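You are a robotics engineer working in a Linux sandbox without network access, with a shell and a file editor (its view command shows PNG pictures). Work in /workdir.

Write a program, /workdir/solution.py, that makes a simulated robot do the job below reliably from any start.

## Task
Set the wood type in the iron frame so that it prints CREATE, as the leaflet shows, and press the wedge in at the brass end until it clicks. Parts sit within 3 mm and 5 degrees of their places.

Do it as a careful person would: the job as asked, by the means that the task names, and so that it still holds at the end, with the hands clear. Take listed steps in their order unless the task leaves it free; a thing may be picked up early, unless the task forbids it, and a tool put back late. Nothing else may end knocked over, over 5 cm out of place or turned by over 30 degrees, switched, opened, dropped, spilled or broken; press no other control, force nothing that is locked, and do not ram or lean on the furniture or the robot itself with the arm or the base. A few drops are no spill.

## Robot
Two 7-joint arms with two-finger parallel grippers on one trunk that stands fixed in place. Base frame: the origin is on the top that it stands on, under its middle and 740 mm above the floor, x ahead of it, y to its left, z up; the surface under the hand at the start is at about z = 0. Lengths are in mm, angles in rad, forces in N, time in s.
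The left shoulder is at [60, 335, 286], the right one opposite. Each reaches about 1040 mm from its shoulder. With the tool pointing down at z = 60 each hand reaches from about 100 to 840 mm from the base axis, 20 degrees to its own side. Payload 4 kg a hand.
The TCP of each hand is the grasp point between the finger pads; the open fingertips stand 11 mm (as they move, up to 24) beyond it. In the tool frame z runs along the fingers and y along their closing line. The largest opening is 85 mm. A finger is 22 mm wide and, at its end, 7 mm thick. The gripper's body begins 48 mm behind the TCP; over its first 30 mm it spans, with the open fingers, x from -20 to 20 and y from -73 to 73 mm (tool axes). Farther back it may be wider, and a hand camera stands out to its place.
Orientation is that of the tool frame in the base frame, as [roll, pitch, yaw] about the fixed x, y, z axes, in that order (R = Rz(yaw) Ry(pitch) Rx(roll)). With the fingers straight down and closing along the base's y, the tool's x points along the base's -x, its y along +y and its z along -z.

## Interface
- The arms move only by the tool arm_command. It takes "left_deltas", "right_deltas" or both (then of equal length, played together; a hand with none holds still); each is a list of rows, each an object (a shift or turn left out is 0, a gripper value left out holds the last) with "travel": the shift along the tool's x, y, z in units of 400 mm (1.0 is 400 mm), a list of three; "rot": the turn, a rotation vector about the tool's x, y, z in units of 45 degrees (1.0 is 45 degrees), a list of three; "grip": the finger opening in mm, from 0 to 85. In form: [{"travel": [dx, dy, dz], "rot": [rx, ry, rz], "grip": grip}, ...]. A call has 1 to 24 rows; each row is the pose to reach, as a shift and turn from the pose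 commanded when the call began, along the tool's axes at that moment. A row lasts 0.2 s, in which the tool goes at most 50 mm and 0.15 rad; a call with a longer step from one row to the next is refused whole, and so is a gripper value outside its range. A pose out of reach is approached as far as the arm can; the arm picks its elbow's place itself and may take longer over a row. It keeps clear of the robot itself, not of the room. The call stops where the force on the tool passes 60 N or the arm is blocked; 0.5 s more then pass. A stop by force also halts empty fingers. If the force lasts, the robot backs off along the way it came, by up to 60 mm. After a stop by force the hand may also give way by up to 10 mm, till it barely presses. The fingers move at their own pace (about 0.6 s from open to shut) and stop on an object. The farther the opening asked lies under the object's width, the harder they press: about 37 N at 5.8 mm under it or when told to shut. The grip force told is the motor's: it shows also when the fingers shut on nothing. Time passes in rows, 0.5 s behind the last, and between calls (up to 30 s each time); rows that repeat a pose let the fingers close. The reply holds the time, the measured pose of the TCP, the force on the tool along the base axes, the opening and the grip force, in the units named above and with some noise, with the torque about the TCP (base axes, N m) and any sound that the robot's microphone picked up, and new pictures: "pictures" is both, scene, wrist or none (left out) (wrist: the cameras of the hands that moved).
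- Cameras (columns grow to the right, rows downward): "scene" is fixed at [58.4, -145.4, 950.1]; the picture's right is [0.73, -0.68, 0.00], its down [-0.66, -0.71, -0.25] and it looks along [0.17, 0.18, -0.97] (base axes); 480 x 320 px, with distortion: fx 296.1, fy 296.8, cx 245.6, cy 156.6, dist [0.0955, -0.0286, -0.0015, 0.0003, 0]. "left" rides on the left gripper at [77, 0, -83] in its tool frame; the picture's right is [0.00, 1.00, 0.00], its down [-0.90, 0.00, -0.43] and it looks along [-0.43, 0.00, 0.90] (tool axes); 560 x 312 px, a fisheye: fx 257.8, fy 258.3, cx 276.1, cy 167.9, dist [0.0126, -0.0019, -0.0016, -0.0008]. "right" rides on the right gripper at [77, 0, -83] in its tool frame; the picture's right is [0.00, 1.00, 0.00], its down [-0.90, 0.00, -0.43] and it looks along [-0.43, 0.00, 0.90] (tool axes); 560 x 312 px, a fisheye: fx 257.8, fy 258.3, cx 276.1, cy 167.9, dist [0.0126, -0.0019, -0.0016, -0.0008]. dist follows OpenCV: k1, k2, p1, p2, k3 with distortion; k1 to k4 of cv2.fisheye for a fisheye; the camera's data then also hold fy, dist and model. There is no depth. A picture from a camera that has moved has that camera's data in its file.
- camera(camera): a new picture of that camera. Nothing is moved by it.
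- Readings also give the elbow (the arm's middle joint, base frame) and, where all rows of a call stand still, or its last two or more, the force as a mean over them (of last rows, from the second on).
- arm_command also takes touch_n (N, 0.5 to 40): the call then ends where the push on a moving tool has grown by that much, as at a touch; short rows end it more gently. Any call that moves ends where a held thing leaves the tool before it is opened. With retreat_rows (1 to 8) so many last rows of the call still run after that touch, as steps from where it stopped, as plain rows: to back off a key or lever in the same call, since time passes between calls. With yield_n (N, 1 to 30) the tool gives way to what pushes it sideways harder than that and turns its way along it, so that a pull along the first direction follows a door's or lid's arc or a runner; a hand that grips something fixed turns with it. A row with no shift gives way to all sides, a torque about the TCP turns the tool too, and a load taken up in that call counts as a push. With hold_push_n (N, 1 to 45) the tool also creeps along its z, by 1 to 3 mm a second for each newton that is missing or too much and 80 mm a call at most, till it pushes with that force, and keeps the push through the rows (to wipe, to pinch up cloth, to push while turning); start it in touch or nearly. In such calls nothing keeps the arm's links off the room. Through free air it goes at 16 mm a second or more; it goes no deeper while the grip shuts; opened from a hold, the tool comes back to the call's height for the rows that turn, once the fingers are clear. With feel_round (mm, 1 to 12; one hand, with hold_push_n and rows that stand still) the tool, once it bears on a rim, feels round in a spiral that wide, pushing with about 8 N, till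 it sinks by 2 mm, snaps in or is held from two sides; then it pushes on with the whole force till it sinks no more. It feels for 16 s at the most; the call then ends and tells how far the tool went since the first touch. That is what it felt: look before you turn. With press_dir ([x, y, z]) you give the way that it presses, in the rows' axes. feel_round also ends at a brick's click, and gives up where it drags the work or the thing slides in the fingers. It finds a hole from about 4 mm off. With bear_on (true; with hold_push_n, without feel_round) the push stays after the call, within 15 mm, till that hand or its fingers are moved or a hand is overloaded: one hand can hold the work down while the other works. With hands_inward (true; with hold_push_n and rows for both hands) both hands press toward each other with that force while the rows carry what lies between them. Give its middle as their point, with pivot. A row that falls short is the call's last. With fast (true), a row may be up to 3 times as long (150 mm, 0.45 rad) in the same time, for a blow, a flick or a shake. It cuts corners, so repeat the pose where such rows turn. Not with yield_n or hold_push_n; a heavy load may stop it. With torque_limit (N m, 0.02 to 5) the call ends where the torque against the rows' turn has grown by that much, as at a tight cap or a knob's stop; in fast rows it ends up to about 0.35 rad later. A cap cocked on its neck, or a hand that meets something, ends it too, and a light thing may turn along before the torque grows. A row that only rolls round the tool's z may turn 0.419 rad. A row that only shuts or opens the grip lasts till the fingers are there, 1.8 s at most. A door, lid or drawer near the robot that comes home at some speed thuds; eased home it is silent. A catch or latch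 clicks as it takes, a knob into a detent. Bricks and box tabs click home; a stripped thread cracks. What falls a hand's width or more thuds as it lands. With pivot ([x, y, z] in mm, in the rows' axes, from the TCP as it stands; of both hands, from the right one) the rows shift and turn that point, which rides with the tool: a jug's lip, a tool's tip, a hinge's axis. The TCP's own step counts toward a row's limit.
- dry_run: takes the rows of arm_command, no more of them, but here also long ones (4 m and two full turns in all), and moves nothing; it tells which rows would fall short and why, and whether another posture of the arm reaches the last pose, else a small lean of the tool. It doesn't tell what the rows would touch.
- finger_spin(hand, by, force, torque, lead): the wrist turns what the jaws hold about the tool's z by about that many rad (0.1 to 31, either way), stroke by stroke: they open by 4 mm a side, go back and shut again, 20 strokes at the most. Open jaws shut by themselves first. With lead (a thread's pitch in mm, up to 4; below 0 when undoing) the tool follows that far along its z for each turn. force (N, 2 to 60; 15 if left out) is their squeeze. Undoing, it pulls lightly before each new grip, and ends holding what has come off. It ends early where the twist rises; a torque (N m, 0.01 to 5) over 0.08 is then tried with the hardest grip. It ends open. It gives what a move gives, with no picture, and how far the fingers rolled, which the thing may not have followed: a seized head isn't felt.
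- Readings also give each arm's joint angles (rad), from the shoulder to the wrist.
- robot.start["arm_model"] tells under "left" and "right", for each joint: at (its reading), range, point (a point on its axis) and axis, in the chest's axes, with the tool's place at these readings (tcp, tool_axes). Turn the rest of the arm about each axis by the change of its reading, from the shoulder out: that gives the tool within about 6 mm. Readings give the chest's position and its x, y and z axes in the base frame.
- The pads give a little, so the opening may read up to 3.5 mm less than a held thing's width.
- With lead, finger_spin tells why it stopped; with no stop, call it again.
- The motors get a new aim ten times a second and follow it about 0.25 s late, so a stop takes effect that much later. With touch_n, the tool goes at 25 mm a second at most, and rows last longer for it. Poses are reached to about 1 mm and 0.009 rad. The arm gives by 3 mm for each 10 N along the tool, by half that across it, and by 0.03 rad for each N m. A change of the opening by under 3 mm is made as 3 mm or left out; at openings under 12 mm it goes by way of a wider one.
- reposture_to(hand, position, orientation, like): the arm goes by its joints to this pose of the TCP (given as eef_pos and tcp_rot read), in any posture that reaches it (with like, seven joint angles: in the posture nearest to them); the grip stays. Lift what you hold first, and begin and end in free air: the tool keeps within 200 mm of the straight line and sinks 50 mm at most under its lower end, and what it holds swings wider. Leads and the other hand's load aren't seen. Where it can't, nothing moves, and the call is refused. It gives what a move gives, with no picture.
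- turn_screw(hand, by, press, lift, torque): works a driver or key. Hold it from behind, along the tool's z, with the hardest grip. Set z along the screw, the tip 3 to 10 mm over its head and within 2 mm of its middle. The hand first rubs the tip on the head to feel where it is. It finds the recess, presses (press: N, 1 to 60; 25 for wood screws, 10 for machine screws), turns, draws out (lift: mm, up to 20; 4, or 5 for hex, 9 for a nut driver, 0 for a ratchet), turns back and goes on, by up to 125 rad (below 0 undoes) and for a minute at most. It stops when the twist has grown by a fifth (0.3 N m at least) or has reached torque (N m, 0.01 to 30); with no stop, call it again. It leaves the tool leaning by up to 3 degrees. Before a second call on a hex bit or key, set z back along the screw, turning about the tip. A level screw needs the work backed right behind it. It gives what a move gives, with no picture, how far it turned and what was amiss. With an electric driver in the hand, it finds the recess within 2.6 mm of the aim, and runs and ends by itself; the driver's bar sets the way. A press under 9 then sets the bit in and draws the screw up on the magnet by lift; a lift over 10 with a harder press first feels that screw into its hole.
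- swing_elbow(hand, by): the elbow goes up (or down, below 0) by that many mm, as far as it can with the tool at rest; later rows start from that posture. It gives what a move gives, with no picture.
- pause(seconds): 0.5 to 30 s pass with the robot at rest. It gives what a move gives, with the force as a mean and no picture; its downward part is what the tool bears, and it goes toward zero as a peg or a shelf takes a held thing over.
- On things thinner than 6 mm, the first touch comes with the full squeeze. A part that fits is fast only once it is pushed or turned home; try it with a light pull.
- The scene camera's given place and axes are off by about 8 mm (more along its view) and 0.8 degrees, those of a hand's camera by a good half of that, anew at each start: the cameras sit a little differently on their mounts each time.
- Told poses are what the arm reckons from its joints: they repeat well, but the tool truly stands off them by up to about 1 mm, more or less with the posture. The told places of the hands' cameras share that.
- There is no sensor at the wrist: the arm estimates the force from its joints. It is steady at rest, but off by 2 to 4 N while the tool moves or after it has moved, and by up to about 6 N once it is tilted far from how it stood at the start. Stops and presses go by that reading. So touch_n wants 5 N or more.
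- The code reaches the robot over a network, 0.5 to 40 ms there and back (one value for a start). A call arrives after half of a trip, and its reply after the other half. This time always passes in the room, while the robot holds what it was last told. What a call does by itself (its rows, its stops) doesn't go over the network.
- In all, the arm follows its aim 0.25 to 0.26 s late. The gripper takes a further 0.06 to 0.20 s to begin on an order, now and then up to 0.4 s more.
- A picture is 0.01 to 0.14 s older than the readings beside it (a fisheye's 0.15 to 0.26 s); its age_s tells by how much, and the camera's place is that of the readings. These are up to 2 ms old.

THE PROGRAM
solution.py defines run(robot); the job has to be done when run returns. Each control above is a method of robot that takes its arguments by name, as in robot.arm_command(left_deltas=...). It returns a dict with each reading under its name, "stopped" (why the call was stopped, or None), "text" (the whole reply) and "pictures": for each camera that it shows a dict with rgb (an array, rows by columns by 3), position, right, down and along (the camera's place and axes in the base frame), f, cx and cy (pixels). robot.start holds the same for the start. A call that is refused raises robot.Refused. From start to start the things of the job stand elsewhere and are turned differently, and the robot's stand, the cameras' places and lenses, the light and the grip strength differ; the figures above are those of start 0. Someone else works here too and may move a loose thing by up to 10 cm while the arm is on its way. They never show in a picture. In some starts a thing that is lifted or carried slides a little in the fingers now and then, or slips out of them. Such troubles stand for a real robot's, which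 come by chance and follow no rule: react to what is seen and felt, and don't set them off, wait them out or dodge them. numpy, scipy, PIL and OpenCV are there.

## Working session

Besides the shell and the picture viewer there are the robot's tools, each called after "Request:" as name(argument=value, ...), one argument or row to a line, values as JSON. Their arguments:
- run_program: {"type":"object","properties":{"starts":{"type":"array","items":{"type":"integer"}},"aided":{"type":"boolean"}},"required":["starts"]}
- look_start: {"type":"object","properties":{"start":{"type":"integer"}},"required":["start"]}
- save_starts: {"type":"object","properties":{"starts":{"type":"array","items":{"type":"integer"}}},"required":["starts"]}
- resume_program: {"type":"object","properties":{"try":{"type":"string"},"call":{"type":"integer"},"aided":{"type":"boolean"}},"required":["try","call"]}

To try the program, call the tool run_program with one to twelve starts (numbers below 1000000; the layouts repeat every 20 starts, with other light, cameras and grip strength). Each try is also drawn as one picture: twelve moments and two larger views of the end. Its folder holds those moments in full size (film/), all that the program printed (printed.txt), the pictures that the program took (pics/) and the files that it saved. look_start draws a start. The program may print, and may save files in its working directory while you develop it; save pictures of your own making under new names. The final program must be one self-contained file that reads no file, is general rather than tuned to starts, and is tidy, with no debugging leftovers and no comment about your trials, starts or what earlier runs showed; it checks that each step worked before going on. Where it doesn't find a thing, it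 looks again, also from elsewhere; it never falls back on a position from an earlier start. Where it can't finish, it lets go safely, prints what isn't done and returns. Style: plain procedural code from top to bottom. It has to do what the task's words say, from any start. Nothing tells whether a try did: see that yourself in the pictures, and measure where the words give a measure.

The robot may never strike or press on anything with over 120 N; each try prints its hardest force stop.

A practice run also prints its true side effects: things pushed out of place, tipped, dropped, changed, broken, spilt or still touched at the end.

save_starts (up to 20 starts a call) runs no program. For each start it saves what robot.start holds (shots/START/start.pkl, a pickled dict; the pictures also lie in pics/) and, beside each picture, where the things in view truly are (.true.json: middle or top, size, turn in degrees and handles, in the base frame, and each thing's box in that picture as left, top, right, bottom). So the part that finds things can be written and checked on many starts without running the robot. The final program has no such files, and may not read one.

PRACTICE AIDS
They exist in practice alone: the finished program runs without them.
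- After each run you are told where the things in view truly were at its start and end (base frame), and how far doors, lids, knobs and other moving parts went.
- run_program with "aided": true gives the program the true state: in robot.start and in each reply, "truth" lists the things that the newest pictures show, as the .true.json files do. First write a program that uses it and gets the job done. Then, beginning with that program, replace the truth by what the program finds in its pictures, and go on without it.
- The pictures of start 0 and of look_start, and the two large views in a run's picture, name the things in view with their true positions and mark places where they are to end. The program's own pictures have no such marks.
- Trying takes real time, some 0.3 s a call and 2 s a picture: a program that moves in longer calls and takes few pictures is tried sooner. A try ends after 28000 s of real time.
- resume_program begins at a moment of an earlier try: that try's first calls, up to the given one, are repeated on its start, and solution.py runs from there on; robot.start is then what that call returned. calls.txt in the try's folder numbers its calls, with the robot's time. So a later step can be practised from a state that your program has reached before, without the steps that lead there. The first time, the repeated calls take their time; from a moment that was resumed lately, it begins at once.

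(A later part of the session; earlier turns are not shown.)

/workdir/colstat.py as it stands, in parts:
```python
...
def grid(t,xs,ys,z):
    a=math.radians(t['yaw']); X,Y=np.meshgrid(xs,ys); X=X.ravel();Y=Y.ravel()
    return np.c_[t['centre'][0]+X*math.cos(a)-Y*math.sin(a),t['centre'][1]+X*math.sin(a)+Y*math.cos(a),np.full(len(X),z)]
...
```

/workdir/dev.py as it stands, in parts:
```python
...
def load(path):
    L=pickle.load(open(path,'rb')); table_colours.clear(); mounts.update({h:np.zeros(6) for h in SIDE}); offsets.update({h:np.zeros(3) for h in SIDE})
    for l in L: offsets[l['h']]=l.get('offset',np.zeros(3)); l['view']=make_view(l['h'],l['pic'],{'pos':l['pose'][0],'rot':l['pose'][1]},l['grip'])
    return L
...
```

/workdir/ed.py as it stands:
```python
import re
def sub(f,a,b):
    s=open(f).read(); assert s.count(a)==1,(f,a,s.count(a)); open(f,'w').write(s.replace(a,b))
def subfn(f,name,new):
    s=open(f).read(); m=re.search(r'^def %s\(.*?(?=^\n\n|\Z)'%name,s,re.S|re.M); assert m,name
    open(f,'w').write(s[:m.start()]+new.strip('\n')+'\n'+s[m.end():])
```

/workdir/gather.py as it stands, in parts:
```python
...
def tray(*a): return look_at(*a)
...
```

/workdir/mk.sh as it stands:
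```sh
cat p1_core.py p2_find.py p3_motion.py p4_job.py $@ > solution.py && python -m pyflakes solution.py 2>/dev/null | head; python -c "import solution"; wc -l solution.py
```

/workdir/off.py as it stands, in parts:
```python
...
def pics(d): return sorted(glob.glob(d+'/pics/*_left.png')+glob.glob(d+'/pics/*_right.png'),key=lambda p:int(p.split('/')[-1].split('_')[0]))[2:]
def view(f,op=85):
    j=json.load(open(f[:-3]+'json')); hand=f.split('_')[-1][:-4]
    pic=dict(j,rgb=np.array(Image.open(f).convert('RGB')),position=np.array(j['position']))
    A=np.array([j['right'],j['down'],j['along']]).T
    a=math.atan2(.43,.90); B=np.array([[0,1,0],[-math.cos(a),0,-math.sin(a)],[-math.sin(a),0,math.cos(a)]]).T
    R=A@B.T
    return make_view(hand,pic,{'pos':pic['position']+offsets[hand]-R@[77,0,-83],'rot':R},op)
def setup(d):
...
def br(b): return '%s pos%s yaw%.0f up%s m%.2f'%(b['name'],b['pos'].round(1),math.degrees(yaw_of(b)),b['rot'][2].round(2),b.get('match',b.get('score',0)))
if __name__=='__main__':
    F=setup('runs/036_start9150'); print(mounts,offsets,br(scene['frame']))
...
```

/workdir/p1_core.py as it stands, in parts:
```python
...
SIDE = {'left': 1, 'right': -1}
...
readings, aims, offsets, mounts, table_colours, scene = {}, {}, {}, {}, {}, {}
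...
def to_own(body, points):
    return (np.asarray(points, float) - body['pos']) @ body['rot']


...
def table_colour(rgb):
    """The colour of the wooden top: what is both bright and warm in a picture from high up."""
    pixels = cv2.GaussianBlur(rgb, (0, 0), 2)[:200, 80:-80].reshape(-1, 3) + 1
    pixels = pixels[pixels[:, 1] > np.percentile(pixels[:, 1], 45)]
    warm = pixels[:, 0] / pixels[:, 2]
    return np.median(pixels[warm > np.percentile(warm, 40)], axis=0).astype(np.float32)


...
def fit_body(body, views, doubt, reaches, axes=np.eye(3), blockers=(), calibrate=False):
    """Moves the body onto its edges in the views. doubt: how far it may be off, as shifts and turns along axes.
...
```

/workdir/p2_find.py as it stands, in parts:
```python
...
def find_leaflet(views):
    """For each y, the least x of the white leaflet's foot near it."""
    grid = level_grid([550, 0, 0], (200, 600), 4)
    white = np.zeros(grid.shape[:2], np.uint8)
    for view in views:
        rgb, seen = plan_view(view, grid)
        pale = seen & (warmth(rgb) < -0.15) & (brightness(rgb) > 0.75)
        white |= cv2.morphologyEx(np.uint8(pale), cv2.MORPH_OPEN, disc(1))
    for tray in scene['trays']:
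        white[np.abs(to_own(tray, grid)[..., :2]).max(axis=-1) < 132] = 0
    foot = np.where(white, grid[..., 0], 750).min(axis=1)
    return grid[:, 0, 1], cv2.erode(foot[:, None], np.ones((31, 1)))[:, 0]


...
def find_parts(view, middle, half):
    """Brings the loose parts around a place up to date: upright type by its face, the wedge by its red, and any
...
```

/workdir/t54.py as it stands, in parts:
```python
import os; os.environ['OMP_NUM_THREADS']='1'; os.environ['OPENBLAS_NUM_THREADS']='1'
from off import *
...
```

```bash
cd /workdir && python - <<'EOF'
from ed import *
sub('p2_find.py','''    """For each y, the least x of the white leaflet's foot near it."""''','''    """For each y, the least x of the white leaflet's foot near it. It stands behind the trays, unlike mere glare."""''')
sub('p2_find.py','''        white[np.abs(to_own(tray, grid)[..., :2]).max(axis=-1) < 132] = 0''','''        white[(grid[..., 0] < tray['pos'][0] + 132) | (np.abs(to_own(tray, grid)[..., :2]).max(axis=-1) < 132)] = 0''')
EOF
sh mk.sh; nproc; cat > t64.py <<'EOF'
import os; os.environ['OMP_NUM_THREADS']='1'; os.environ['OPENBLAS_NUM_THREADS']='1'
import off
from off import *
import pickle,multiprocessing as mp
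cv2.setNumThreads(1)
orig=S.make_view
G={}
def mv(hand,pic,tool,op):
    return orig(hand,dict(pic,rgb=np.clip(pic['rgb']*G.get(hand,1.0),0,255).astype(np.uint8)),tool,op)
off.make_view=mv
def one(d):
    res=[]; ref=None
    for target in TARGETS:
        G.clear()
        if target:
            for h in SIDE: G[h]=target/base[h][0]
        try:
            F=setup(d)
        except Exception as e:
            if not target: return d+' skip'
            res.append('%d: FAIL %s'%(target,repr(e)[:50])); continue
        if not target: base={h:table_colours[h].copy() for h in SIDE}
        scene['leaflet']=find_leaflet([view(f) for f in F[:2]])
        scene['parts']=[]
        v=view(F[15]); fr=fit_body(scene['frame'],[v],[6,6,0,0,0,.06],[16,10,6,3,2,2]); find_parts(v,fr['pos'],150)
        for t,f in zip(scene['trays'],F[16:18]): find_parts(view(f),t['pos'],190)
        now=dict(frame=scene['frame'],parts=list(scene['parts']),foot=scene['leaflet'][1][75:225].min(),m={h:mounts[h].copy() for h in SIDE})
        if not target: ref=now
        errs=[min([np.linalg.norm(p['pos']-q['pos']) for q in now['parts'] if q['name']==p['name']],default=99) for p in ref['parts'] if p['name'] not in('stray',)]
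        res.append('%d: fr %.1f m%.2f/%.2f foot %d n%d str%d e%.1f'%(target,np.linalg.norm(now['frame']['pos']-ref['frame']['pos']),now['frame']['match'],fr['match'],now['foot']-ref['foot'],sum(p['name']!='stray' for p in now['parts']),sum(p['name']=='stray' for p in now['parts']),max(errs)))
    return d[5:]+' | '+' | '.join(res)
TARGETS=[0]+[int(a) for a in sys.argv[2:]]
if __name__=='__main__':
    with mp.Pool(os.cpu_count()) as p:
        for r in p.imap(one,sorted(glob.glob('runs/'+sys.argv[1]))): print(r,flush=True)
EOF
time python t64.py '03[67]*' 270 300 110
```

```text
1329 solution.py
2
036_start9150 | 0: fr 0.0 m0.92/0.84 foot 0 n10 str0 e0.0 | 270: fr 0.0 m0.91/0.74 foot -56 n10 str0 e99.0 | 300: FAIL TypeError("'NoneType' object is not subscriptable" | 110: fr 0.0 m0.92/0.84 foot 0 n10 str0 e0.9
036_start9151 | 0: fr 0.0 m0.96/0.84 foot 0 n10 str0 e0.0 | 270: fr 0.0 m0.96/0.83 foot 0 n10 str0 e0.9 | 300: FAIL TypeError("'NoneType' object is not subscriptable" | 110: fr 0.0 m0.96/0.84 foot 0 n10 str0 e0.7
runs/036_start9152 skip
036_start9153 | 0: fr 0.0 m0.95/0.85 foot 0 n10 str0 e0.0 | 270: fr 0.0 m0.93/0.85 foot -20 n10 str0 e1.2 | 300: FAIL TypeError("'NoneType' object is not subscriptable" | 110: fr 0.0 m0.95/0.85 foot 0 n10 str0 e0.9
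036_start9154 | 0: fr 0.0 m0.95/0.86 foot 0 n10 str0 e0.0 | 270: fr 0.0 m0.94/0.86 foot 0 n10 str0 e0.6 | 300: FAIL TypeError("'NoneType' object is not subscriptable" | 110: fr 0.0 m0.95/0.86 foot 0 n10 str0 e0.9
036_start9155 | 0: fr 0.0 m0.94/0.84 foot 0 n10 str0 e0.0 | 270: fr 0.0 m0.93/0.85 foot 0 n10 str0 e0.9 | 300: FAIL TypeError("'NoneType' object is not subscriptable" | 110: fr 0.0 m0.94/0.84 foot 0 n10 str0 e0.7
036_start9156 | 0: fr 0.0 m0.95/0.85 foot 0 n10 str0 e0.0 | 270: fr 0.0 m0.95/0.85 foot -48 n10 str0 e0.7 | 300: FAIL TypeError("'NoneType' object is not subscriptable" | 110: fr 0.0 m0.95/0.85 foot 0 n10 str0 e0.8
036_start9157 | 0: fr 0.0 m0.93/0.89 foot 0 n10 str0 e0.0 | 270: fr 0.0 m0.93/0.88 foot 0 n10 str1 e0.8 | 300: FAIL TypeError("'NoneType' object is not subscriptable" | 110: fr 0.0 m0.93/0.89 foot 0 n10 str0 e0.1
036_start9158 | 0: fr 0.0 m0.93/0.85 foot 0 n10 str0 e0.0 | 270: fr 0.0 m0.93/0.86 foot -28 n9 str0 e99.0 | 300: FAIL TypeError("'NoneType' object is not subscriptable" | 110: fr 0.0 m0.92/0.86 foot 0 n10 str0 e1.0
036_start9159 | 0: fr 0.0 m0.94/0.83 foot 0 n10 str0 e0.0 | 270: fr 0.0 m0.94/0.83 foot 0 n10 str0 e0.7 | 300: FAIL TypeError("'NoneType' object is not subscriptable" | 110: fr 0.0 m0.94/0.83 foot 0 n10 str0 e1.0
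runs/037_start52300 skip
037_start52301 | 0: fr 0.0 m0.93/0.89 foot 0 n10 str0 e0.0 | 270: fr 0.0 m0.93/0.91 foot -24 n10 str0 e1.2 | 300: FAIL TypeError("'NoneType' object is not subscriptable" | 110: fr 0.0 m0.93/0.89 foot 0 n10 str0 e0.9
037_start52302 | 0: fr 0.0 m0.92/0.86 foot 0 n10 str0 e0.0 | 270: fr 0.0 m0.92/0.86 foot 0 n10 str0 e1.0 | 300: FAIL TypeError("'NoneType' object is not subscriptable" | 110: fr 0.0 m0.92/0.86 foot 0 n10 str0 e0.9
037_start52303 | 0: fr 0.0 m0.93/0.84 foot 0 n10 str0 e0.0 | 270: fr 0.0 m0.93/0.83 foot 0 n10 str0 e1.1 | 300: FAIL TypeError("'NoneType' object is not subscriptable" | 110: fr 0.0 m0.93/0.83 foot 0 n10 str0 e0.9
037_start52304 | 0: fr 0.0 m0.94/0.92 foot 0 n10 str0 e0.0 | 270: fr 0.0 m0.94/0.80 foot 0 n8 str5 e99.0 | 300: FAIL TypeError("'NoneType' object is not subscriptable" | 110: fr 0.0 m0.94/0.93 foot 0 n10 str1 e0.1
037_start52305 | 0: fr 0.0 m0.94/0.89 foot 0 n10 str0 e0.0 | 270: fr 0.0 m0.94/0.88 foot -40 n10 str0 e0.9 | 300: FAIL TypeError("'NoneType' object is not subscriptable" | 110: fr 0.0 m0.94/0.89 foot 0 n10 str0 e0.1
037_start52306 | 0: fr 0.0 m0.92/0.80 foot 0 n10 str0 e0.0 | 270: fr 0.0 m0.92/0.80 foot -28 n9 str0 e99.0 | 300: FAIL TypeError("'NoneType' object is not subscriptable" | 110: fr 0.0 m0.93/0.80 foot 0 n10 str0 e0.1
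037_start52307 | 0: fr 0.0 m0.93/0.83 foot 0 n10 str0 e0.0 | 270: fr 0.0 m0.91/0.83 foot 0 n10 str0 e0.9 | 300: FAIL TypeError("'NoneType' object is not subscriptable" | 110: fr 0.0 m0.93/0.83 foot 0 n10 str0 e0.9
037_start52308 | 0: fr 0.0 m0.94/0.86 foot 0 n10 str0 e0.0 | 270: fr 0.1 m0.92/0.86 foot -28 n10 str0 e1.0 | 300: fr 0.1 m0.93/0.86 foot 244 n10 str15 e99.0 | 110: fr 0.0 m0.94/0.86 foot 0 n10 str0 e0.9
037_start52309 | 0: fr 0.0 m0.93/0.86 foot 0 n10 str0 e0.0 | 270: fr 0.0 m0.93/0.86 foot 0 n10 str0 e0.9 | 300: FAIL TypeError("'NoneType' object is not subscriptable" | 110: fr 0.0 m0.94/0.86 foot 0 n10 str0 e0.2
real	4m17.972s
user	8m10.140s
sys	0m3.104s
```

Request:
save_starts(
  starts=[61020,61021,61022,61023,61024,61025,61026,61027,61028,61029,61030,61031,61032,61033,61034,61035,61036,61037,61038,61039],
)

```text
shots/61020: start.pkl, pics/000_scene.true.json, pics/000_right.true.json, pics/000_left.true.json
shots/61021: start.pkl, pics/000_scene.true.json, pics/000_right.true.json, pics/000_left.true.json
shots/61022: start.pkl, pics/000_scene.true.json, pics/000_right.true.json, pics/000_left.true.json
shots/61023: start.pkl, pics/000_scene.true.json, pics/000_right.true.json, pics/000_left.true.json
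shots/61024: start.pkl, pics/000_scene.true.json, pics/000_right.true.json, pics/000_left.true.json
shots/61025: start.pkl, pics/000_scene.true.json, pics/000_right.true.json, pics/000_left.true.json
shots/61026: start.pkl, pics/000_scene.true.json, pics/000_right.true.json, pics/000_left.true.json
shots/61027: start.pkl, pics/000_scene.true.json, pics/000_right.true.json, pics/000_left.true.json
shots/61028: start.pkl, pics/000_scene.true.json, pics/000_right.true.json, pics/000_left.true.json
shots/61029: start.pkl, pics/000_scene.true.json, pics/000_right.true.json, pics/000_left.true.json
shots/61030: start.pkl, pics/000_scene.true.json, pics/000_right.true.json, pics/000_left.true.json
shots/61031: start.pkl, pics/000_scene.true.json, pics/000_right.true.json, pics/000_left.true.json
shots/61032: start.pkl, pics/000_scene.true.json, pics/000_right.true.json, pics/000_left.true.json
shots/61033: start.pkl, pics/000_scene.true.json, pics/000_right.true.json, pics/000_left.true.json
shots/61034: start.pkl, pics/000_scene.true.json, pics/000_right.true.json, pics/000_left.true.json
shots/61035: start.pkl, pics/000_scene.true.json, pics/000_right.true.json, pics/000_left.true.json
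shots/61036: start.pkl, pics/000_scene.true.json, pics/000_right.true.json, pics/000_left.true.json
shots/61037: start.pkl, pics/000_scene.true.json, pics/000_right.true.json, pics/000_left.true.json
shots/61038: start.pkl, pics/000_scene.true.json, pics/000_right.true.json, pics/000_left.true.json
shots/61039: start.pkl, pics/000_scene.true.json, pics/000_right.true.json, pics/000_left.true.json
```

Request:
save_starts(
  starts=[61040,61041,61042,61043,61044,61045,61046,61047,61048,61049,61050,61051,61052,61053,61054,61055,61056,61057,61058,61059],
)

```text
shots/61040: start.pkl, pics/000_scene.true.json, pics/000_right.true.json, pics/000_left.true.json
shots/61041: start.pkl, pics/000_scene.true.json, pics/000_right.true.json, pics/000_left.true.json
shots/61042: start.pkl, pics/000_scene.true.json, pics/000_right.true.json, pics/000_left.true.json
shots/61043: start.pkl, pics/000_scene.true.json, pics/000_right.true.json, pics/000_left.true.json
shots/61044: start.pkl, pics/000_scene.true.json, pics/000_right.true.json, pics/000_left.true.json
shots/61045: start.pkl, pics/000_scene.true.json, pics/000_right.true.json, pics/000_left.true.json
shots/61046: start.pkl, pics/000_scene.true.json, pics/000_right.true.json, pics/000_left.true.json
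shots/61047: start.pkl, pics/000_scene.true.json, pics/000_right.true.json, pics/000_left.true.json
shots/61048: start.pkl, pics/000_scene.true.json, pics/000_right.true.json, pics/000_left.true.json
shots/61049: start.pkl, pics/000_scene.true.json, pics/000_right.true.json, pics/000_left.true.json
shots/61050: start.pkl, pics/000_scene.true.json, pics/000_right.true.json, pics/000_left.true.json
shots/61051: start.pkl, pics/000_scene.true.json, pics/000_right.true.json, pics/000_left.true.json
shots/61052: start.pkl, pics/000_scene.true.json, pics/000_right.true.json, pics/000_left.true.json
shots/61053: start.pkl, pics/000_scene.true.json, pics/000_right.true.json, pics/000_left.true.json
shots/61054: start.pkl, pics/000_scene.true.json, pics/000_right.true.json, pics/000_left.true.json
shots/61055: start.pkl, pics/000_scene.true.json, pics/000_right.true.json, pics/000_left.true.json
shots/61056: start.pkl, pics/000_scene.true.json, pics/000_right.true.json, pics/000_left.true.json
shots/61057: start.pkl, pics/000_scene.true.json, pics/000_right.true.json, pics/000_left.true.json
shots/61058: start.pkl, pics/000_scene.true.json, pics/000_right.true.json, pics/000_left.true.json
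shots/61059: start.pkl, pics/000_scene.true.json, pics/000_right.true.json, pics/000_left.true.json
```

Request:
save_starts(
  starts=[61060,61061,61062,61063,61064,61065,61066,61067,61068,61069,61070,61071,61072,61073,61074,61075,61076,61077,61078,61079],
)

```text
shots/61060: start.pkl, pics/000_scene.true.json, pics/000_right.true.json, pics/000_left.true.json
shots/61061: start.pkl, pics/000_scene.true.json, pics/000_right.true.json, pics/000_left.true.json
shots/61062: start.pkl, pics/000_scene.true.json, pics/000_right.true.json, pics/000_left.true.json
shots/61063: start.pkl, pics/000_scene.true.json, pics/000_right.true.json, pics/000_left.true.json
shots/61064: start.pkl, pics/000_scene.true.json, pics/000_right.true.json, pics/000_left.true.json
shots/61065: start.pkl, pics/000_scene.true.json, pics/000_right.true.json, pics/000_left.true.json
shots/61066: start.pkl, pics/000_scene.true.json, pics/000_right.true.json, pics/000_left.true.json
shots/61067: start.pkl, pics/000_scene.true.json, pics/000_right.true.json, pics/000_left.true.json
shots/61068: start.pkl, pics/000_scene.true.json, pics/000_right.true.json, pics/000_left.true.json
shots/61069: start.pkl, pics/000_scene.true.json, pics/000_right.true.json, pics/000_left.true.json
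shots/61070: start.pkl, pics/000_scene.true.json, pics/000_right.true.json, pics/000_left.true.json
shots/61071: start.pkl, pics/000_scene.true.json, pics/000_right.true.json, pics/000_left.true.json
shots/61072: start.pkl, pics/000_scene.true.json, pics/000_right.true.json, pics/000_left.true.json
shots/61073: start.pkl, pics/000_scene.true.json, pics/000_right.true.json, pics/000_left.true.json
shots/61074: start.pkl, pics/000_scene.true.json, pics/000_right.true.json, pics/000_left.true.json
shots/61075: start.pkl, pics/000_scene.true.json, pics/000_right.true.json, pics/000_left.true.json
shots/61076: start.pkl, pics/000_scene.true.json, pics/000_right.true.json, pics/000_left.true.json
shots/61077: start.pkl, pics/000_scene.true.json, pics/000_right.true.json, pics/000_left.true.json
shots/61078: start.pkl, pics/000_scene.true.json, pics/000_right.true.json, pics/000_left.true.json
shots/61079: start.pkl, pics/000_scene.true.json, pics/000_right.true.json, pics/000_left.true.json
```

Request:
save_starts(
  starts=[61080,61081,61082,61083,61084,61085,61086,61087,61088,61089,61090,61091,61092,61093,61094,61095,61096,61097,61098,61099],
)

```text
shots/61080: start.pkl, pics/000_scene.true.json, pics/000_right.true.json, pics/000_left.true.json
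shots/61081: start.pkl, pics/000_scene.true.json, pics/000_right.true.json, pics/000_left.true.json
shots/61082: start.pkl, pics/000_scene.true.json, pics/000_right.true.json, pics/000_left.true.json
shots/61083: start.pkl, pics/000_scene.true.json, pics/000_right.true.json, pics/000_left.true.json
shots/61084: start.pkl, pics/000_scene.true.json, pics/000_right.true.json, pics/000_left.true.json
shots/61085: start.pkl, pics/000_scene.true.json, pics/000_right.true.json, pics/000_left.true.json
shots/61086: start.pkl, pics/000_scene.true.json, pics/000_right.true.json, pics/000_left.true.json
shots/61087: start.pkl, pics/000_scene.true.json, pics/000_right.true.json, pics/000_left.true.json
shots/61088: start.pkl, pics/000_scene.true.json, pics/000_right.true.json, pics/000_left.true.json
shots/61089: start.pkl, pics/000_scene.true.json, pics/000_right.true.json, pics/000_left.true.json
shots/61090: start.pkl, pics/000_scene.true.json, pics/000_right.true.json, pics/000_left.true.json
shots/61091: start.pkl, pics/000_scene.true.json, pics/000_right.true.json, pics/000_left.true.json
shots/61092: start.pkl, pics/000_scene.true.json, pics/000_right.true.json, pics/000_left.true.json
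shots/61093: start.pkl, pics/000_scene.true.json, pics/000_right.true.json, pics/000_left.true.json
shots/61094: start.pkl, pics/000_scene.true.json, pics/000_right.true.json, pics/000_left.true.json
shots/61095: start.pkl, pics/000_scene.true.json, pics/000_right.true.json, pics/000_left.true.json
shots/61096: start.pkl, pics/000_scene.true.json, pics/000_right.true.json, pics/000_left.true.json
shots/61097: start.pkl, pics/000_scene.true.json, pics/000_right.true.json, pics/000_left.true.json
shots/61098: start.pkl, pics/000_scene.true.json, pics/000_right.true.json, pics/000_left.true.json
shots/61099: start.pkl, pics/000_scene.true.json, pics/000_right.true.json, pics/000_left.true.json
```

Request:
save_starts(
  starts=[61100,61101,61102,61103,61104,61105,61106,61107,61108,61109,61110,61111,61112,61113,61114,61115,61116,61117,61118,61119],
)

```text
shots/61100: start.pkl, pics/000_scene.true.json, pics/000_right.true.json, pics/000_left.true.json
shots/61101: start.pkl, pics/000_scene.true.json, pics/000_right.true.json, pics/000_left.true.json
shots/61102: start.pkl, pics/000_scene.true.json, pics/000_right.true.json, pics/000_left.true.json
shots/61103: start.pkl, pics/000_scene.true.json, pics/000_right.true.json, pics/000_left.true.json
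shots/61104: start.pkl, pics/000_scene.true.json, pics/000_right.true.json, pics/000_left.true.json
shots/61105: start.pkl, pics/000_scene.true.json, pics/000_right.true.json, pics/000_left.true.json
shots/61106: start.pkl, pics/000_scene.true.json, pics/000_right.true.json, pics/000_left.true.json
shots/61107: start.pkl, pics/000_scene.true.json, pics/000_right.true.json, pics/000_left.true.json
shots/61108: start.pkl, pics/000_scene.true.json, pics/000_right.true.json, pics/000_left.true.json
shots/61109: start.pkl, pics/000_scene.true.json, pics/000_right.true.json, pics/000_left.true.json
shots/61110: start.pkl, pics/000_scene.true.json, pics/000_right.true.json, pics/000_left.true.json
shots/61111: start.pkl, pics/000_scene.true.json, pics/000_right.true.json, pics/000_left.true.json
shots/61112: start.pkl, pics/000_scene.true.json, pics/000_right.true.json, pics/000_left.true.json
shots/61113: start.pkl, pics/000_scene.true.json, pics/000_right.true.json, pics/000_left.true.json
shots/61114: start.pkl, pics/000_scene.true.json, pics/000_right.true.json, pics/000_left.true.json
shots/61115: start.pkl, pics/000_scene.true.json, pics/000_right.true.json, pics/000_left.true.json
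shots/61116: start.pkl, pics/000_scene.true.json, pics/000_right.true.json, pics/000_left.true.json
shots/61117: start.pkl, pics/000_scene.true.json, pics/000_right.true.json, pics/000_left.true.json
shots/61118: start.pkl, pics/000_scene.true.json, pics/000_right.true.json, pics/000_left.true.json
shots/61119: start.pkl, pics/000_scene.true.json, pics/000_right.true.json, pics/000_left.true.json
```

Request:
save_starts(
  starts=[61120,61121,61122,61123,61124,61125,61126,61127,61128,61129,61130,61131,61132,61133,61134,61135,61136,61137,61138,61139],
)

```text
shots/61120: start.pkl, pics/000_scene.true.json, pics/000_right.true.json, pics/000_left.true.json
shots/61121: start.pkl, pics/000_scene.true.json, pics/000_right.true.json, pics/000_left.true.json
shots/61122: start.pkl, pics/000_scene.true.json, pics/000_right.true.json, pics/000_left.true.json
shots/61123: start.pkl, pics/000_scene.true.json, pics/000_right.true.json, pics/000_left.true.json
shots/61124: start.pkl, pics/000_scene.true.json, pics/000_right.true.json, pics/000_left.true.json
shots/61125: start.pkl, pics/000_scene.true.json, pics/000_right.true.json, pics/000_left.true.json
shots/61126: start.pkl, pics/000_scene.true.json, pics/000_right.true.json, pics/000_left.true.json
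shots/61127: start.pkl, pics/000_scene.true.json, pics/000_right.true.json, pics/000_left.true.json
shots/61128: start.pkl, pics/000_scene.true.json, pics/000_right.true.json, pics/000_left.true.json
shots/61129: start.pkl, pics/000_scene.true.json, pics/000_right.true.json, pics/000_left.true.json
shots/61130: start.pkl, pics/000_scene.true.json, pics/000_right.true.json, pics/000_left.true.json
shots/61131: start.pkl, pics/000_scene.true.json, pics/000_right.true.json, pics/000_left.true.json
shots/61132: start.pkl, pics/000_scene.true.json, pics/000_right.true.json, pics/000_left.true.json
shots/61133: start.pkl, pics/000_scene.true.json, pics/000_right.true.json, pics/000_left.true.json
shots/61134: start.pkl, pics/000_scene.true.json, pics/000_right.true.json, pics/000_left.true.json
shots/61135: start.pkl, pics/000_scene.true.json, pics/000_right.true.json, pics/000_left.true.json
shots/61136: start.pkl, pics/000_scene.true.json, pics/000_right.true.json, pics/000_left.true.json
shots/61137: start.pkl, pics/000_scene.true.json, pics/000_right.true.json, pics/000_left.true.json
shots/61138: start.pkl, pics/000_scene.true.json, pics/000_right.true.json, pics/000_left.true.json
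shots/61139: start.pkl, pics/000_scene.true.json, pics/000_right.true.json, pics/000_left.true.json
```

Request:
save_starts(
  starts=[61140,61141,61142,61143,61144,61145,61146,61147,61148,61149,61150,61151,61152,61153,61154,61155,61156,61157,61158,61159],
)

```text
shots/61140: start.pkl, pics/000_scene.true.json, pics/000_right.true.json, pics/000_left.true.json
shots/61141: start.pkl, pics/000_scene.true.json, pics/000_right.true.json, pics/000_left.true.json
shots/61142: start.pkl, pics/000_scene.true.json, pics/000_right.true.json, pics/000_left.true.json
shots/61143: start.pkl, pics/000_scene.true.json, pics/000_right.true.json, pics/000_left.true.json
shots/61144: start.pkl, pics/000_scene.true.json, pics/000_right.true.json, pics/000_left.true.json
shots/61145: start.pkl, pics/000_scene.true.json, pics/000_right.true.json, pics/000_left.true.json
shots/61146: start.pkl, pics/000_scene.true.json, pics/000_right.true.json, pics/000_left.true.json
shots/61147: start.pkl, pics/000_scene.true.json, pics/000_right.true.json, pics/000_left.true.json
shots/61148: start.pkl, pics/000_scene.true.json, pics/000_right.true.json, pics/000_left.true.json
shots/61149: start.pkl, pics/000_scene.true.json, pics/000_right.true.json, pics/000_left.true.json
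shots/61150: start.pkl, pics/000_scene.true.json, pics/000_right.true.json, pics/000_left.true.json
shots/61151: start.pkl, pics/000_scene.true.json, pics/000_right.true.json, pics/000_left.true.json
shots/61152: start.pkl, pics/000_scene.true.json, pics/000_right.true.json, pics/000_left.true.json
shots/61153: start.pkl, pics/000_scene.true.json, pics/000_right.true.json, pics/000_left.true.json
shots/61154: start.pkl, pics/000_scene.true.json, pics/000_right.true.json, pics/000_left.true.json
shots/61155: start.pkl, pics/000_scene.true.json, pics/000_right.true.json, pics/000_left.true.json
shots/61156: start.pkl, pics/000_scene.true.json, pics/000_right.true.json, pics/000_left.true.json
shots/61157: start.pkl, pics/000_scene.true.json, pics/000_right.true.json, pics/000_left.true.json
shots/61158: start.pkl, pics/000_scene.true.json, pics/000_right.true.json, pics/000_left.true.json
shots/61159: start.pkl, pics/000_scene.true.json, pics/000_right.true.json, pics/000_left.true.json
```

```bash
cd /workdir && cat > t65.py <<'EOF'
from off import *
import pickle
R=[]
for d in sorted(glob.glob('shots/*')):
    s=int(d.split('/')[1]); st=pickle.load(open(d+'/start.pkl','rb'))
    row=[s]
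    for h in SIDE:
        rgb=st['pictures'][h]['rgb'].astype(np.float32); c=table_colour(rgb)
        g=rgb[:200,80:-80,1]; hp=g-cv2.GaussianBlur(g,(0,0),1.5)
        row+=[*c,np.mean(rgb[:200,80:-80,0]>=254),np.median(np.abs(hp))/c[1]*100, np.percentile(np.abs(hp),99.5)/c[1]*100]
    R.append(row)
R=np.array(R); np.save('tmp/expo.npy',R)
print(len(R))
for o,h in ((1,'left'),(7,'right')):
    print(h,'G pct',np.percentile(R[:,o+1],[0,2,10,50,90,98,100]))
    print(' brightest'); print(R[np.argsort(-R[:,o+1])[:6]][:,[0,*range(o,o+6)]])
    print(' darkest'); print(R[np.argsort(R[:,o+1])[:3]][:,[0,*range(o,o+6)]])
    print(' R/B',np.percentile(R[:,o]/R[:,o+2],[0,2,10,50,90,98,100]))
    print(' noisiest'); print(R[np.argsort(-R[:,o+4])[:3]][:,[0,*range(o,o+6)]])
    print(' blurriest'); print(R[np.argsort(R[:,o+5])[:3]][:,[0,*range(o,o+6)]])
EOF
python t65.py; python - <<'EOF'
import sys; sys.path.insert(0,'/workdir')
from off import *
for s in (52304,52305):
  for h in SIDE:
    rgb=np.array(Image.open(f'/workdir/runs/037_start{s}/pics/000_{h}.png').convert('RGB')).astype(np.float32); print(s,h,table_colour(rgb),np.mean(rgb[:200,80:-80,0]>=254))
EOF
```

```text
180
left G pct [129.14 144.47 154.21 176.5  201.29 209.2  217.48]
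 brightest
[[61028.     233.88   217.48   177.1      0.08     0.84    18.42]
 [61140.     238.27   212.8    171.36     0.18     0.57    20.13]
 [61115.     229.81   211.55   166.       0.01     0.52    14.2 ]
 [61141.     244.29   209.36   162.59     0.23     0.38    15.89]
 [61065.     223.69   209.07   172.35     0.07     0.43    18.25]
 [61038.     224.24   208.72   176.35     0.04     0.44    16.08]]
 darkest
[[61012.     141.92   129.14    99.77     0.       1.23    15.53]
 [    8.     163.17   140.14   109.04     0.       0.76    30.86]
 [   16.     158.69   141.27   110.24     0.       0.68    16.52]]
 R/B [1.15 1.21 1.26 1.37 1.51 1.55 1.69]
 noisiest
[[    2.     176.1    167.24   140.02     0.       1.26    21.22]
 [61012.     141.92   129.14    99.77     0.       1.23    15.53]
 [61118.     187.57   151.74   110.82     0.       1.23    18.66]]
 blurriest
[[61144.     223.68   195.39   151.2      0.01     0.76    11.35]
 [    4.     172.72   163.01   137.94     0.       0.67    12.02]
 [    3.     199.07   181.92   145.07     0.       0.74    12.02]]
right G pct [129.84 133.75 143.63 165.22 188.15 201.37 213.66]
 brightest
[[61159.     231.02   213.66   177.62     0.14     0.88    24.38]
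 [61129.     243.91   210.05   169.52     0.23     0.82    31.11]
 [61039.     233.17   208.86   166.13     0.16     0.44    29.37]
 [61142.     230.72   205.02   162.48     0.14     0.91    21.39]
 [   15.     227.16   198.72   154.51     0.08     0.47    30.12]
 [61089.     228.6    198.04   151.33     0.13     0.98    20.81]]
 darkest
[[61005.     147.55   129.84   101.09     0.       1.02    19.62]
 [61134.     143.53   130.86   107.28     0.       0.85    19.6 ]
 [61151.     145.88   132.6    109.77     0.       0.74    24.64]]
 R/B [1.19 1.21 1.27 1.39 1.51 1.58 2.09]
 noisiest
[[61106.     171.43   152.57   124.87     0.       1.31    27.92]
 [61027.     160.53   147.69   113.34     0.       1.31    18.69]
 [   19.     163.34   144.69   119.09     0.       1.28    19.99]]
 blurriest
[[61139.     187.84   167.87   130.89     0.       0.59    12.84]
 [61148.     205.04   189.89   158.27     0.03     0.57    12.95]
 [61119.     180.3    159.23   125.05     0.       0.46    13.98]]
52304 left [239.32 214.84 170.54] 0.2616
52304 right [203.02 177.42 134.64] 0.0640875
52305 left [232.46 202.87 156.45] 0.0151875
52305 right [195.61 172.31 139.57] 0.0
```

```bash
cd /workdir && cat > t66.py <<'EOF'
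from t64 import *
ims=[]
for d in ('runs/036_start9150','runs/036_start9158','runs/037_start52306'):
    G.clear(); F=pics(d); table_colours.clear()
    for h in SIDE: offsets[h]=np.zeros(3)
    [view(f) for f in F[:2]]; base=dict(table_colours)
    for target in (0,270):
        if target:
            for h in SIDE: G[h]=target/base[h][0]
        F=setup(d); scene['parts']=[]
        print(d,target,table_colours)
        for t,f in zip(scene['trays'],F[16:18]):
            v=view(f); print('  ',[(p['name'],p['pos'][:2].round().tolist(),round(p.get('score',0),2)) for p in find_parts(v,t['pos'],190)])
            if target: ims.append(np.clip(v['rgb']*table_colours[v['hand']],0,255).astype(np.uint8))
Image.fromarray(np.vstack([np.hstack(ims[i:i+2]) for i in (0,2,4)])).save('tmp/a.png')
EOF
python t66.py
```

```text
runs/036_start9150 0 {'left': array([198.48, 171.21, 130.57], dtype=float32), 'right': array([171.  , 150.36, 112.55], dtype=float32)}
   [('K', [282.0, 383.0], 0.9), ('A', [276.0, 241.0], 0.91), ('R', [357.0, 241.0], 0.9), ('E', [275.0, 313.0], 0.88), ('flower', [357.0, 314.0], 0.93)]
   [('N', [276.0, -262.0], 0.87), ('E', [275.0, -191.0], 0.91), ('T', [347.0, -118.0], 0.91), ('C', [269.0, -120.0], 0.9), ('wedge', [353.0, -192.0], 0)]
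runs/036_start9150 270 {'left': array([255.91, 229.35, 175.15], dtype=float32), 'right': array([255.89, 234.3 , 175.47], dtype=float32)}
   [('K', [282.0, 383.0], 0.93), ('A', [276.0, 241.0], 0.92), ('R', [356.0, 243.0], 0.91), ('E', [275.0, 313.0], 0.91), ('flower', [357.0, 314.0], 0.94), ('flower', [247.0, 456.0], 0.76)]
   [('N', [276.0, -262.0], 0.89), ('E', [275.0, -192.0], 0.89), ('T', [348.0, -118.0], 0.85), ('wedge', [354.0, -191.0], 0)]
runs/036_start9158 0 {'left': array([200.42, 174.02, 136.  ], dtype=float32), 'right': array([173.56, 156.14, 122.52], dtype=float32)}
   [('K', [269.0, 372.0], 0.89), ('A', [261.0, 230.0], 0.89), ('R', [341.0, 229.0], 0.89), ('E', [261.0, 302.0], 0.82), ('flower', [343.0, 302.0], 0.9)]
   [('N', [292.0, -284.0], 0.88), ('E', [297.0, -214.0], 0.89), ('T', [375.0, -146.0], 0.93), ('C', [297.0, -142.0], 0.91), ('wedge', [375.0, -220.0], 0)]
runs/036_start9158 270 {'left': array([255.84, 229.32, 179.72], dtype=float32), 'right': array([255.84, 239.68, 188.46], dtype=float32)}
   [('K', [269.0, 372.0], 0.9), ('A', [261.0, 230.0], 0.9), ('R', [342.0, 229.0], 0.92), ('E', [261.0, 302.0], 0.86), ('flower', [343.0, 302.0], 0.91)]
   [('N', [292.0, -284.0], 0.88), ('E', [296.0, -213.0], 0.89), ('T', [375.0, -146.0], 0.94), ('wedge', [375.0, -220.0], 0)]
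runs/037_start52306 0 {'left': array([220.64, 201.34, 164.48], dtype=float32), 'right': array([159.94, 140.76, 111.13], dtype=float32)}
   [('K', [273.0, 408.0], 0.87), ('A', [281.0, 266.0], 0.9), ('R', [361.0, 275.0], 0.91), ('flower', [354.0, 346.0], 0.91), ('E', [272.0, 338.0], 0.86)]
   [('N', [273.0, -316.0], 0.89), ('E', [273.0, -245.0], 0.9), ('T', [346.0, -174.0], 0.92), ('C', [268.0, -174.0], 0.9), ('wedge', [351.0, -247.0], 0)]
runs/037_start52306 270 {'left': array([255.96, 242.64, 198.96], dtype=float32), 'right': array([255.94, 234.56, 185.54], dtype=float32)}
   [('K', [272.0, 408.0], 0.87), ('A', [281.0, 266.0], 0.9), ('R', [360.0, 275.0], 0.93), ('flower', [355.0, 346.0], 0.91), ('E', [272.0, 338.0], 0.87)]
   [('N', [273.0, -316.0], 0.89), ('E', [273.0, -245.0], 0.92), ('T', [346.0, -174.0], 0.91), ('wedge', [351.0, -247.0], 0)]
```

View /workdir/tmp/a.png

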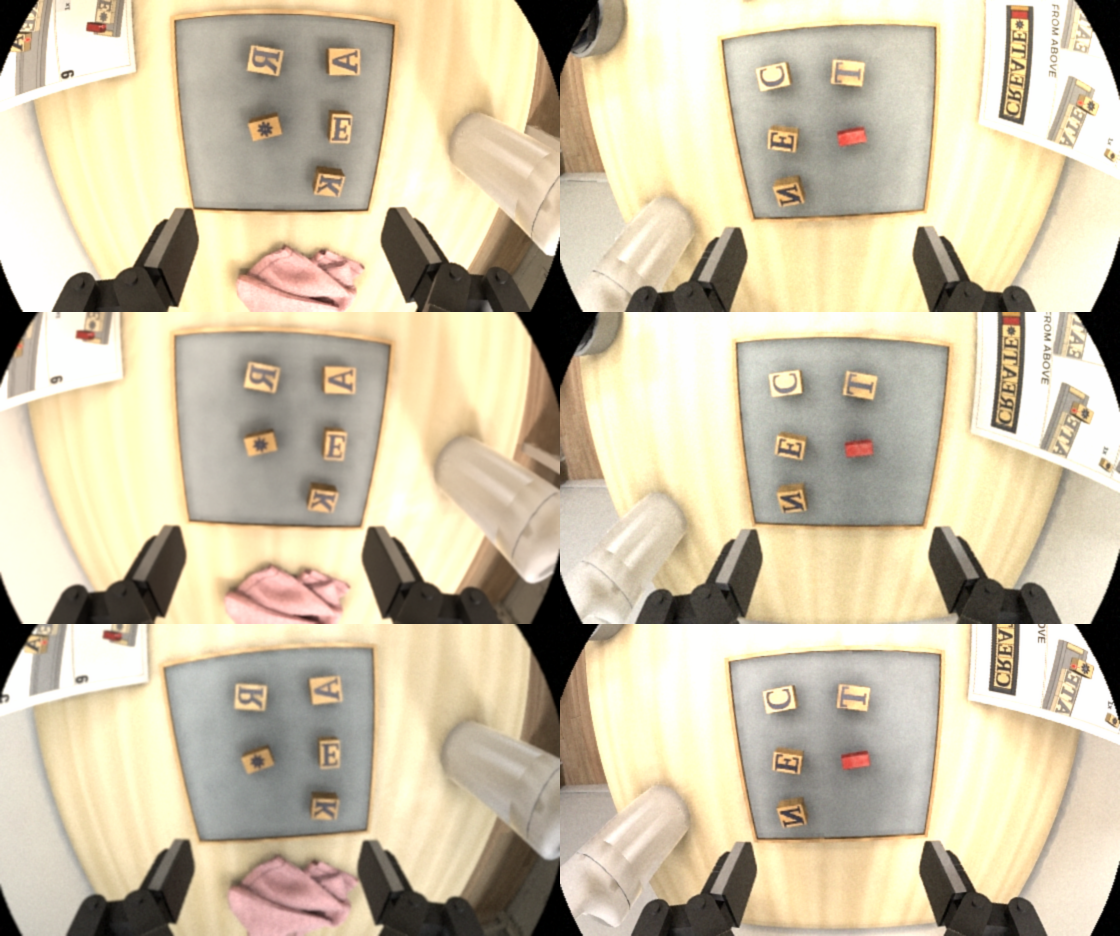

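```bash
cd /workdir && cat check.py && head -5 ends2.txt && cat t53.py && python t53.py runs/037_start52307 runs/037_start52302 runs/037_start52305
```

```text
import sys,math,numpy as np
# rows: start | frame | C | R | E | A | T | E | flower | wedge   (x y z yaw)
slots=dict(C=79,R=53.9,E1=29.8,A=5.2,T=-20.4,E2=-43.5,F=-64.6,W=-81.7)
for line in sys.stdin.read().strip().split('\n'):
    s,*b=line.split('|'); b=[np.array(x.split(),float) for x in b]; f=b[0]; a=math.radians(f[3])
    R=np.array([[math.cos(a),-math.sin(a)],[math.sin(a),math.cos(a)]])
    P=[((p[:2]-f[:2])@R,p[2],p[3]-f[3]) for p in b[1:]]
    if P[2][0][0]<P[5][0][0]: P[2],P[5]=P[5],P[2]
    e=[math.hypot(p[0][0]-v,p[0][1]) for p,v in zip(P,slots.values())]
    t=[abs((p[2]+m/2)%m-m/2) for p,m in zip(P,[360]*6+[180]*2)]
    print(s,'worst place %.1f mm, worst turn %.0f deg, z'%(max(e),max(t)),[int(p[1]) for p in P])
4310|245 16 9 -165|169 -5 20 -165|193 2 20 -165|288 27 20 -165|240 15 20 -165|265 21 20 -165|217 8 20 -165|308 33 20 -165|325 37 19 15
4311|237 19 9 130|186 78 20 130|203 60 20 130|266 -15 20 130|234 22 20 130|251 3 20 130|218 41 20 130|279 -31 20 -50|291 -45 19 -50
4312|211 48 9 19|285 74 20 19|262 66 20 19|170 33 20 19|216 49 20 19|192 41 20 19|239 57 20 19|150 26 20 -161|133 20 19 -160
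4313|265 5 9 -137|208 -49 20 -137|226 -31 20 -137|298 35 20 -137|262 2 20 -137|281 19 20 -137|244 -15 20 -137|313 49 20 43|326 62 19 -137
4314|279 19 9 -49|331 -40 20 -49|314 -22 20 -49|250 52 20 -49|283 15 20 -49|266 35 20 -49|298 -3 20 -49|237 68 20 131|225 82 19 -49
# montage of the pictures around each setback: python t53.py runs/A runs/B ...
import sys,glob,json,numpy as np
from PIL import Image, ImageDraw
rows=[]
for d in sys.argv[1:]:
    F=sorted(glob.glob(d+'/pics/*_left.png')+glob.glob(d+'/pics/*_right.png'),key=lambda p:int(p.split('/')[-1].split('_')[0]))[2:]
    Z=[json.load(open(f[:-3]+'json'))['position'][2] for f in F]
    for i in range(19,len(F)):
        if 245<Z[i]<266 or Z[i]>285:
            ims=[]
            for k in range(i-3,i+5):
                if k>=len(F): ims.append(ims[0]*0); continue
                im=Image.open(F[k]).convert('RGB').crop((110,0,450,280)).resize((238,196))
                ImageDraw.Draw(im).text((2,2),'%s #%d z%d'%(d[-4:],k,Z[k]),fill='yellow',stroke_width=1,stroke_fill='black'); ims.append(np.array(im))
            rows.append(np.hstack(ims))
    print(d,len(F),[i for i in range(19,len(F)) if Z[i]>245])
Image.fromarray(np.vstack(rows)).save('tmp/a.png')
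runs/037_start52307 91 [19, 25, 31, 38, 45, 47, 48, 54, 56, 57]
runs/037_start52302 54 [31]
runs/037_start52305 54 [19]
```

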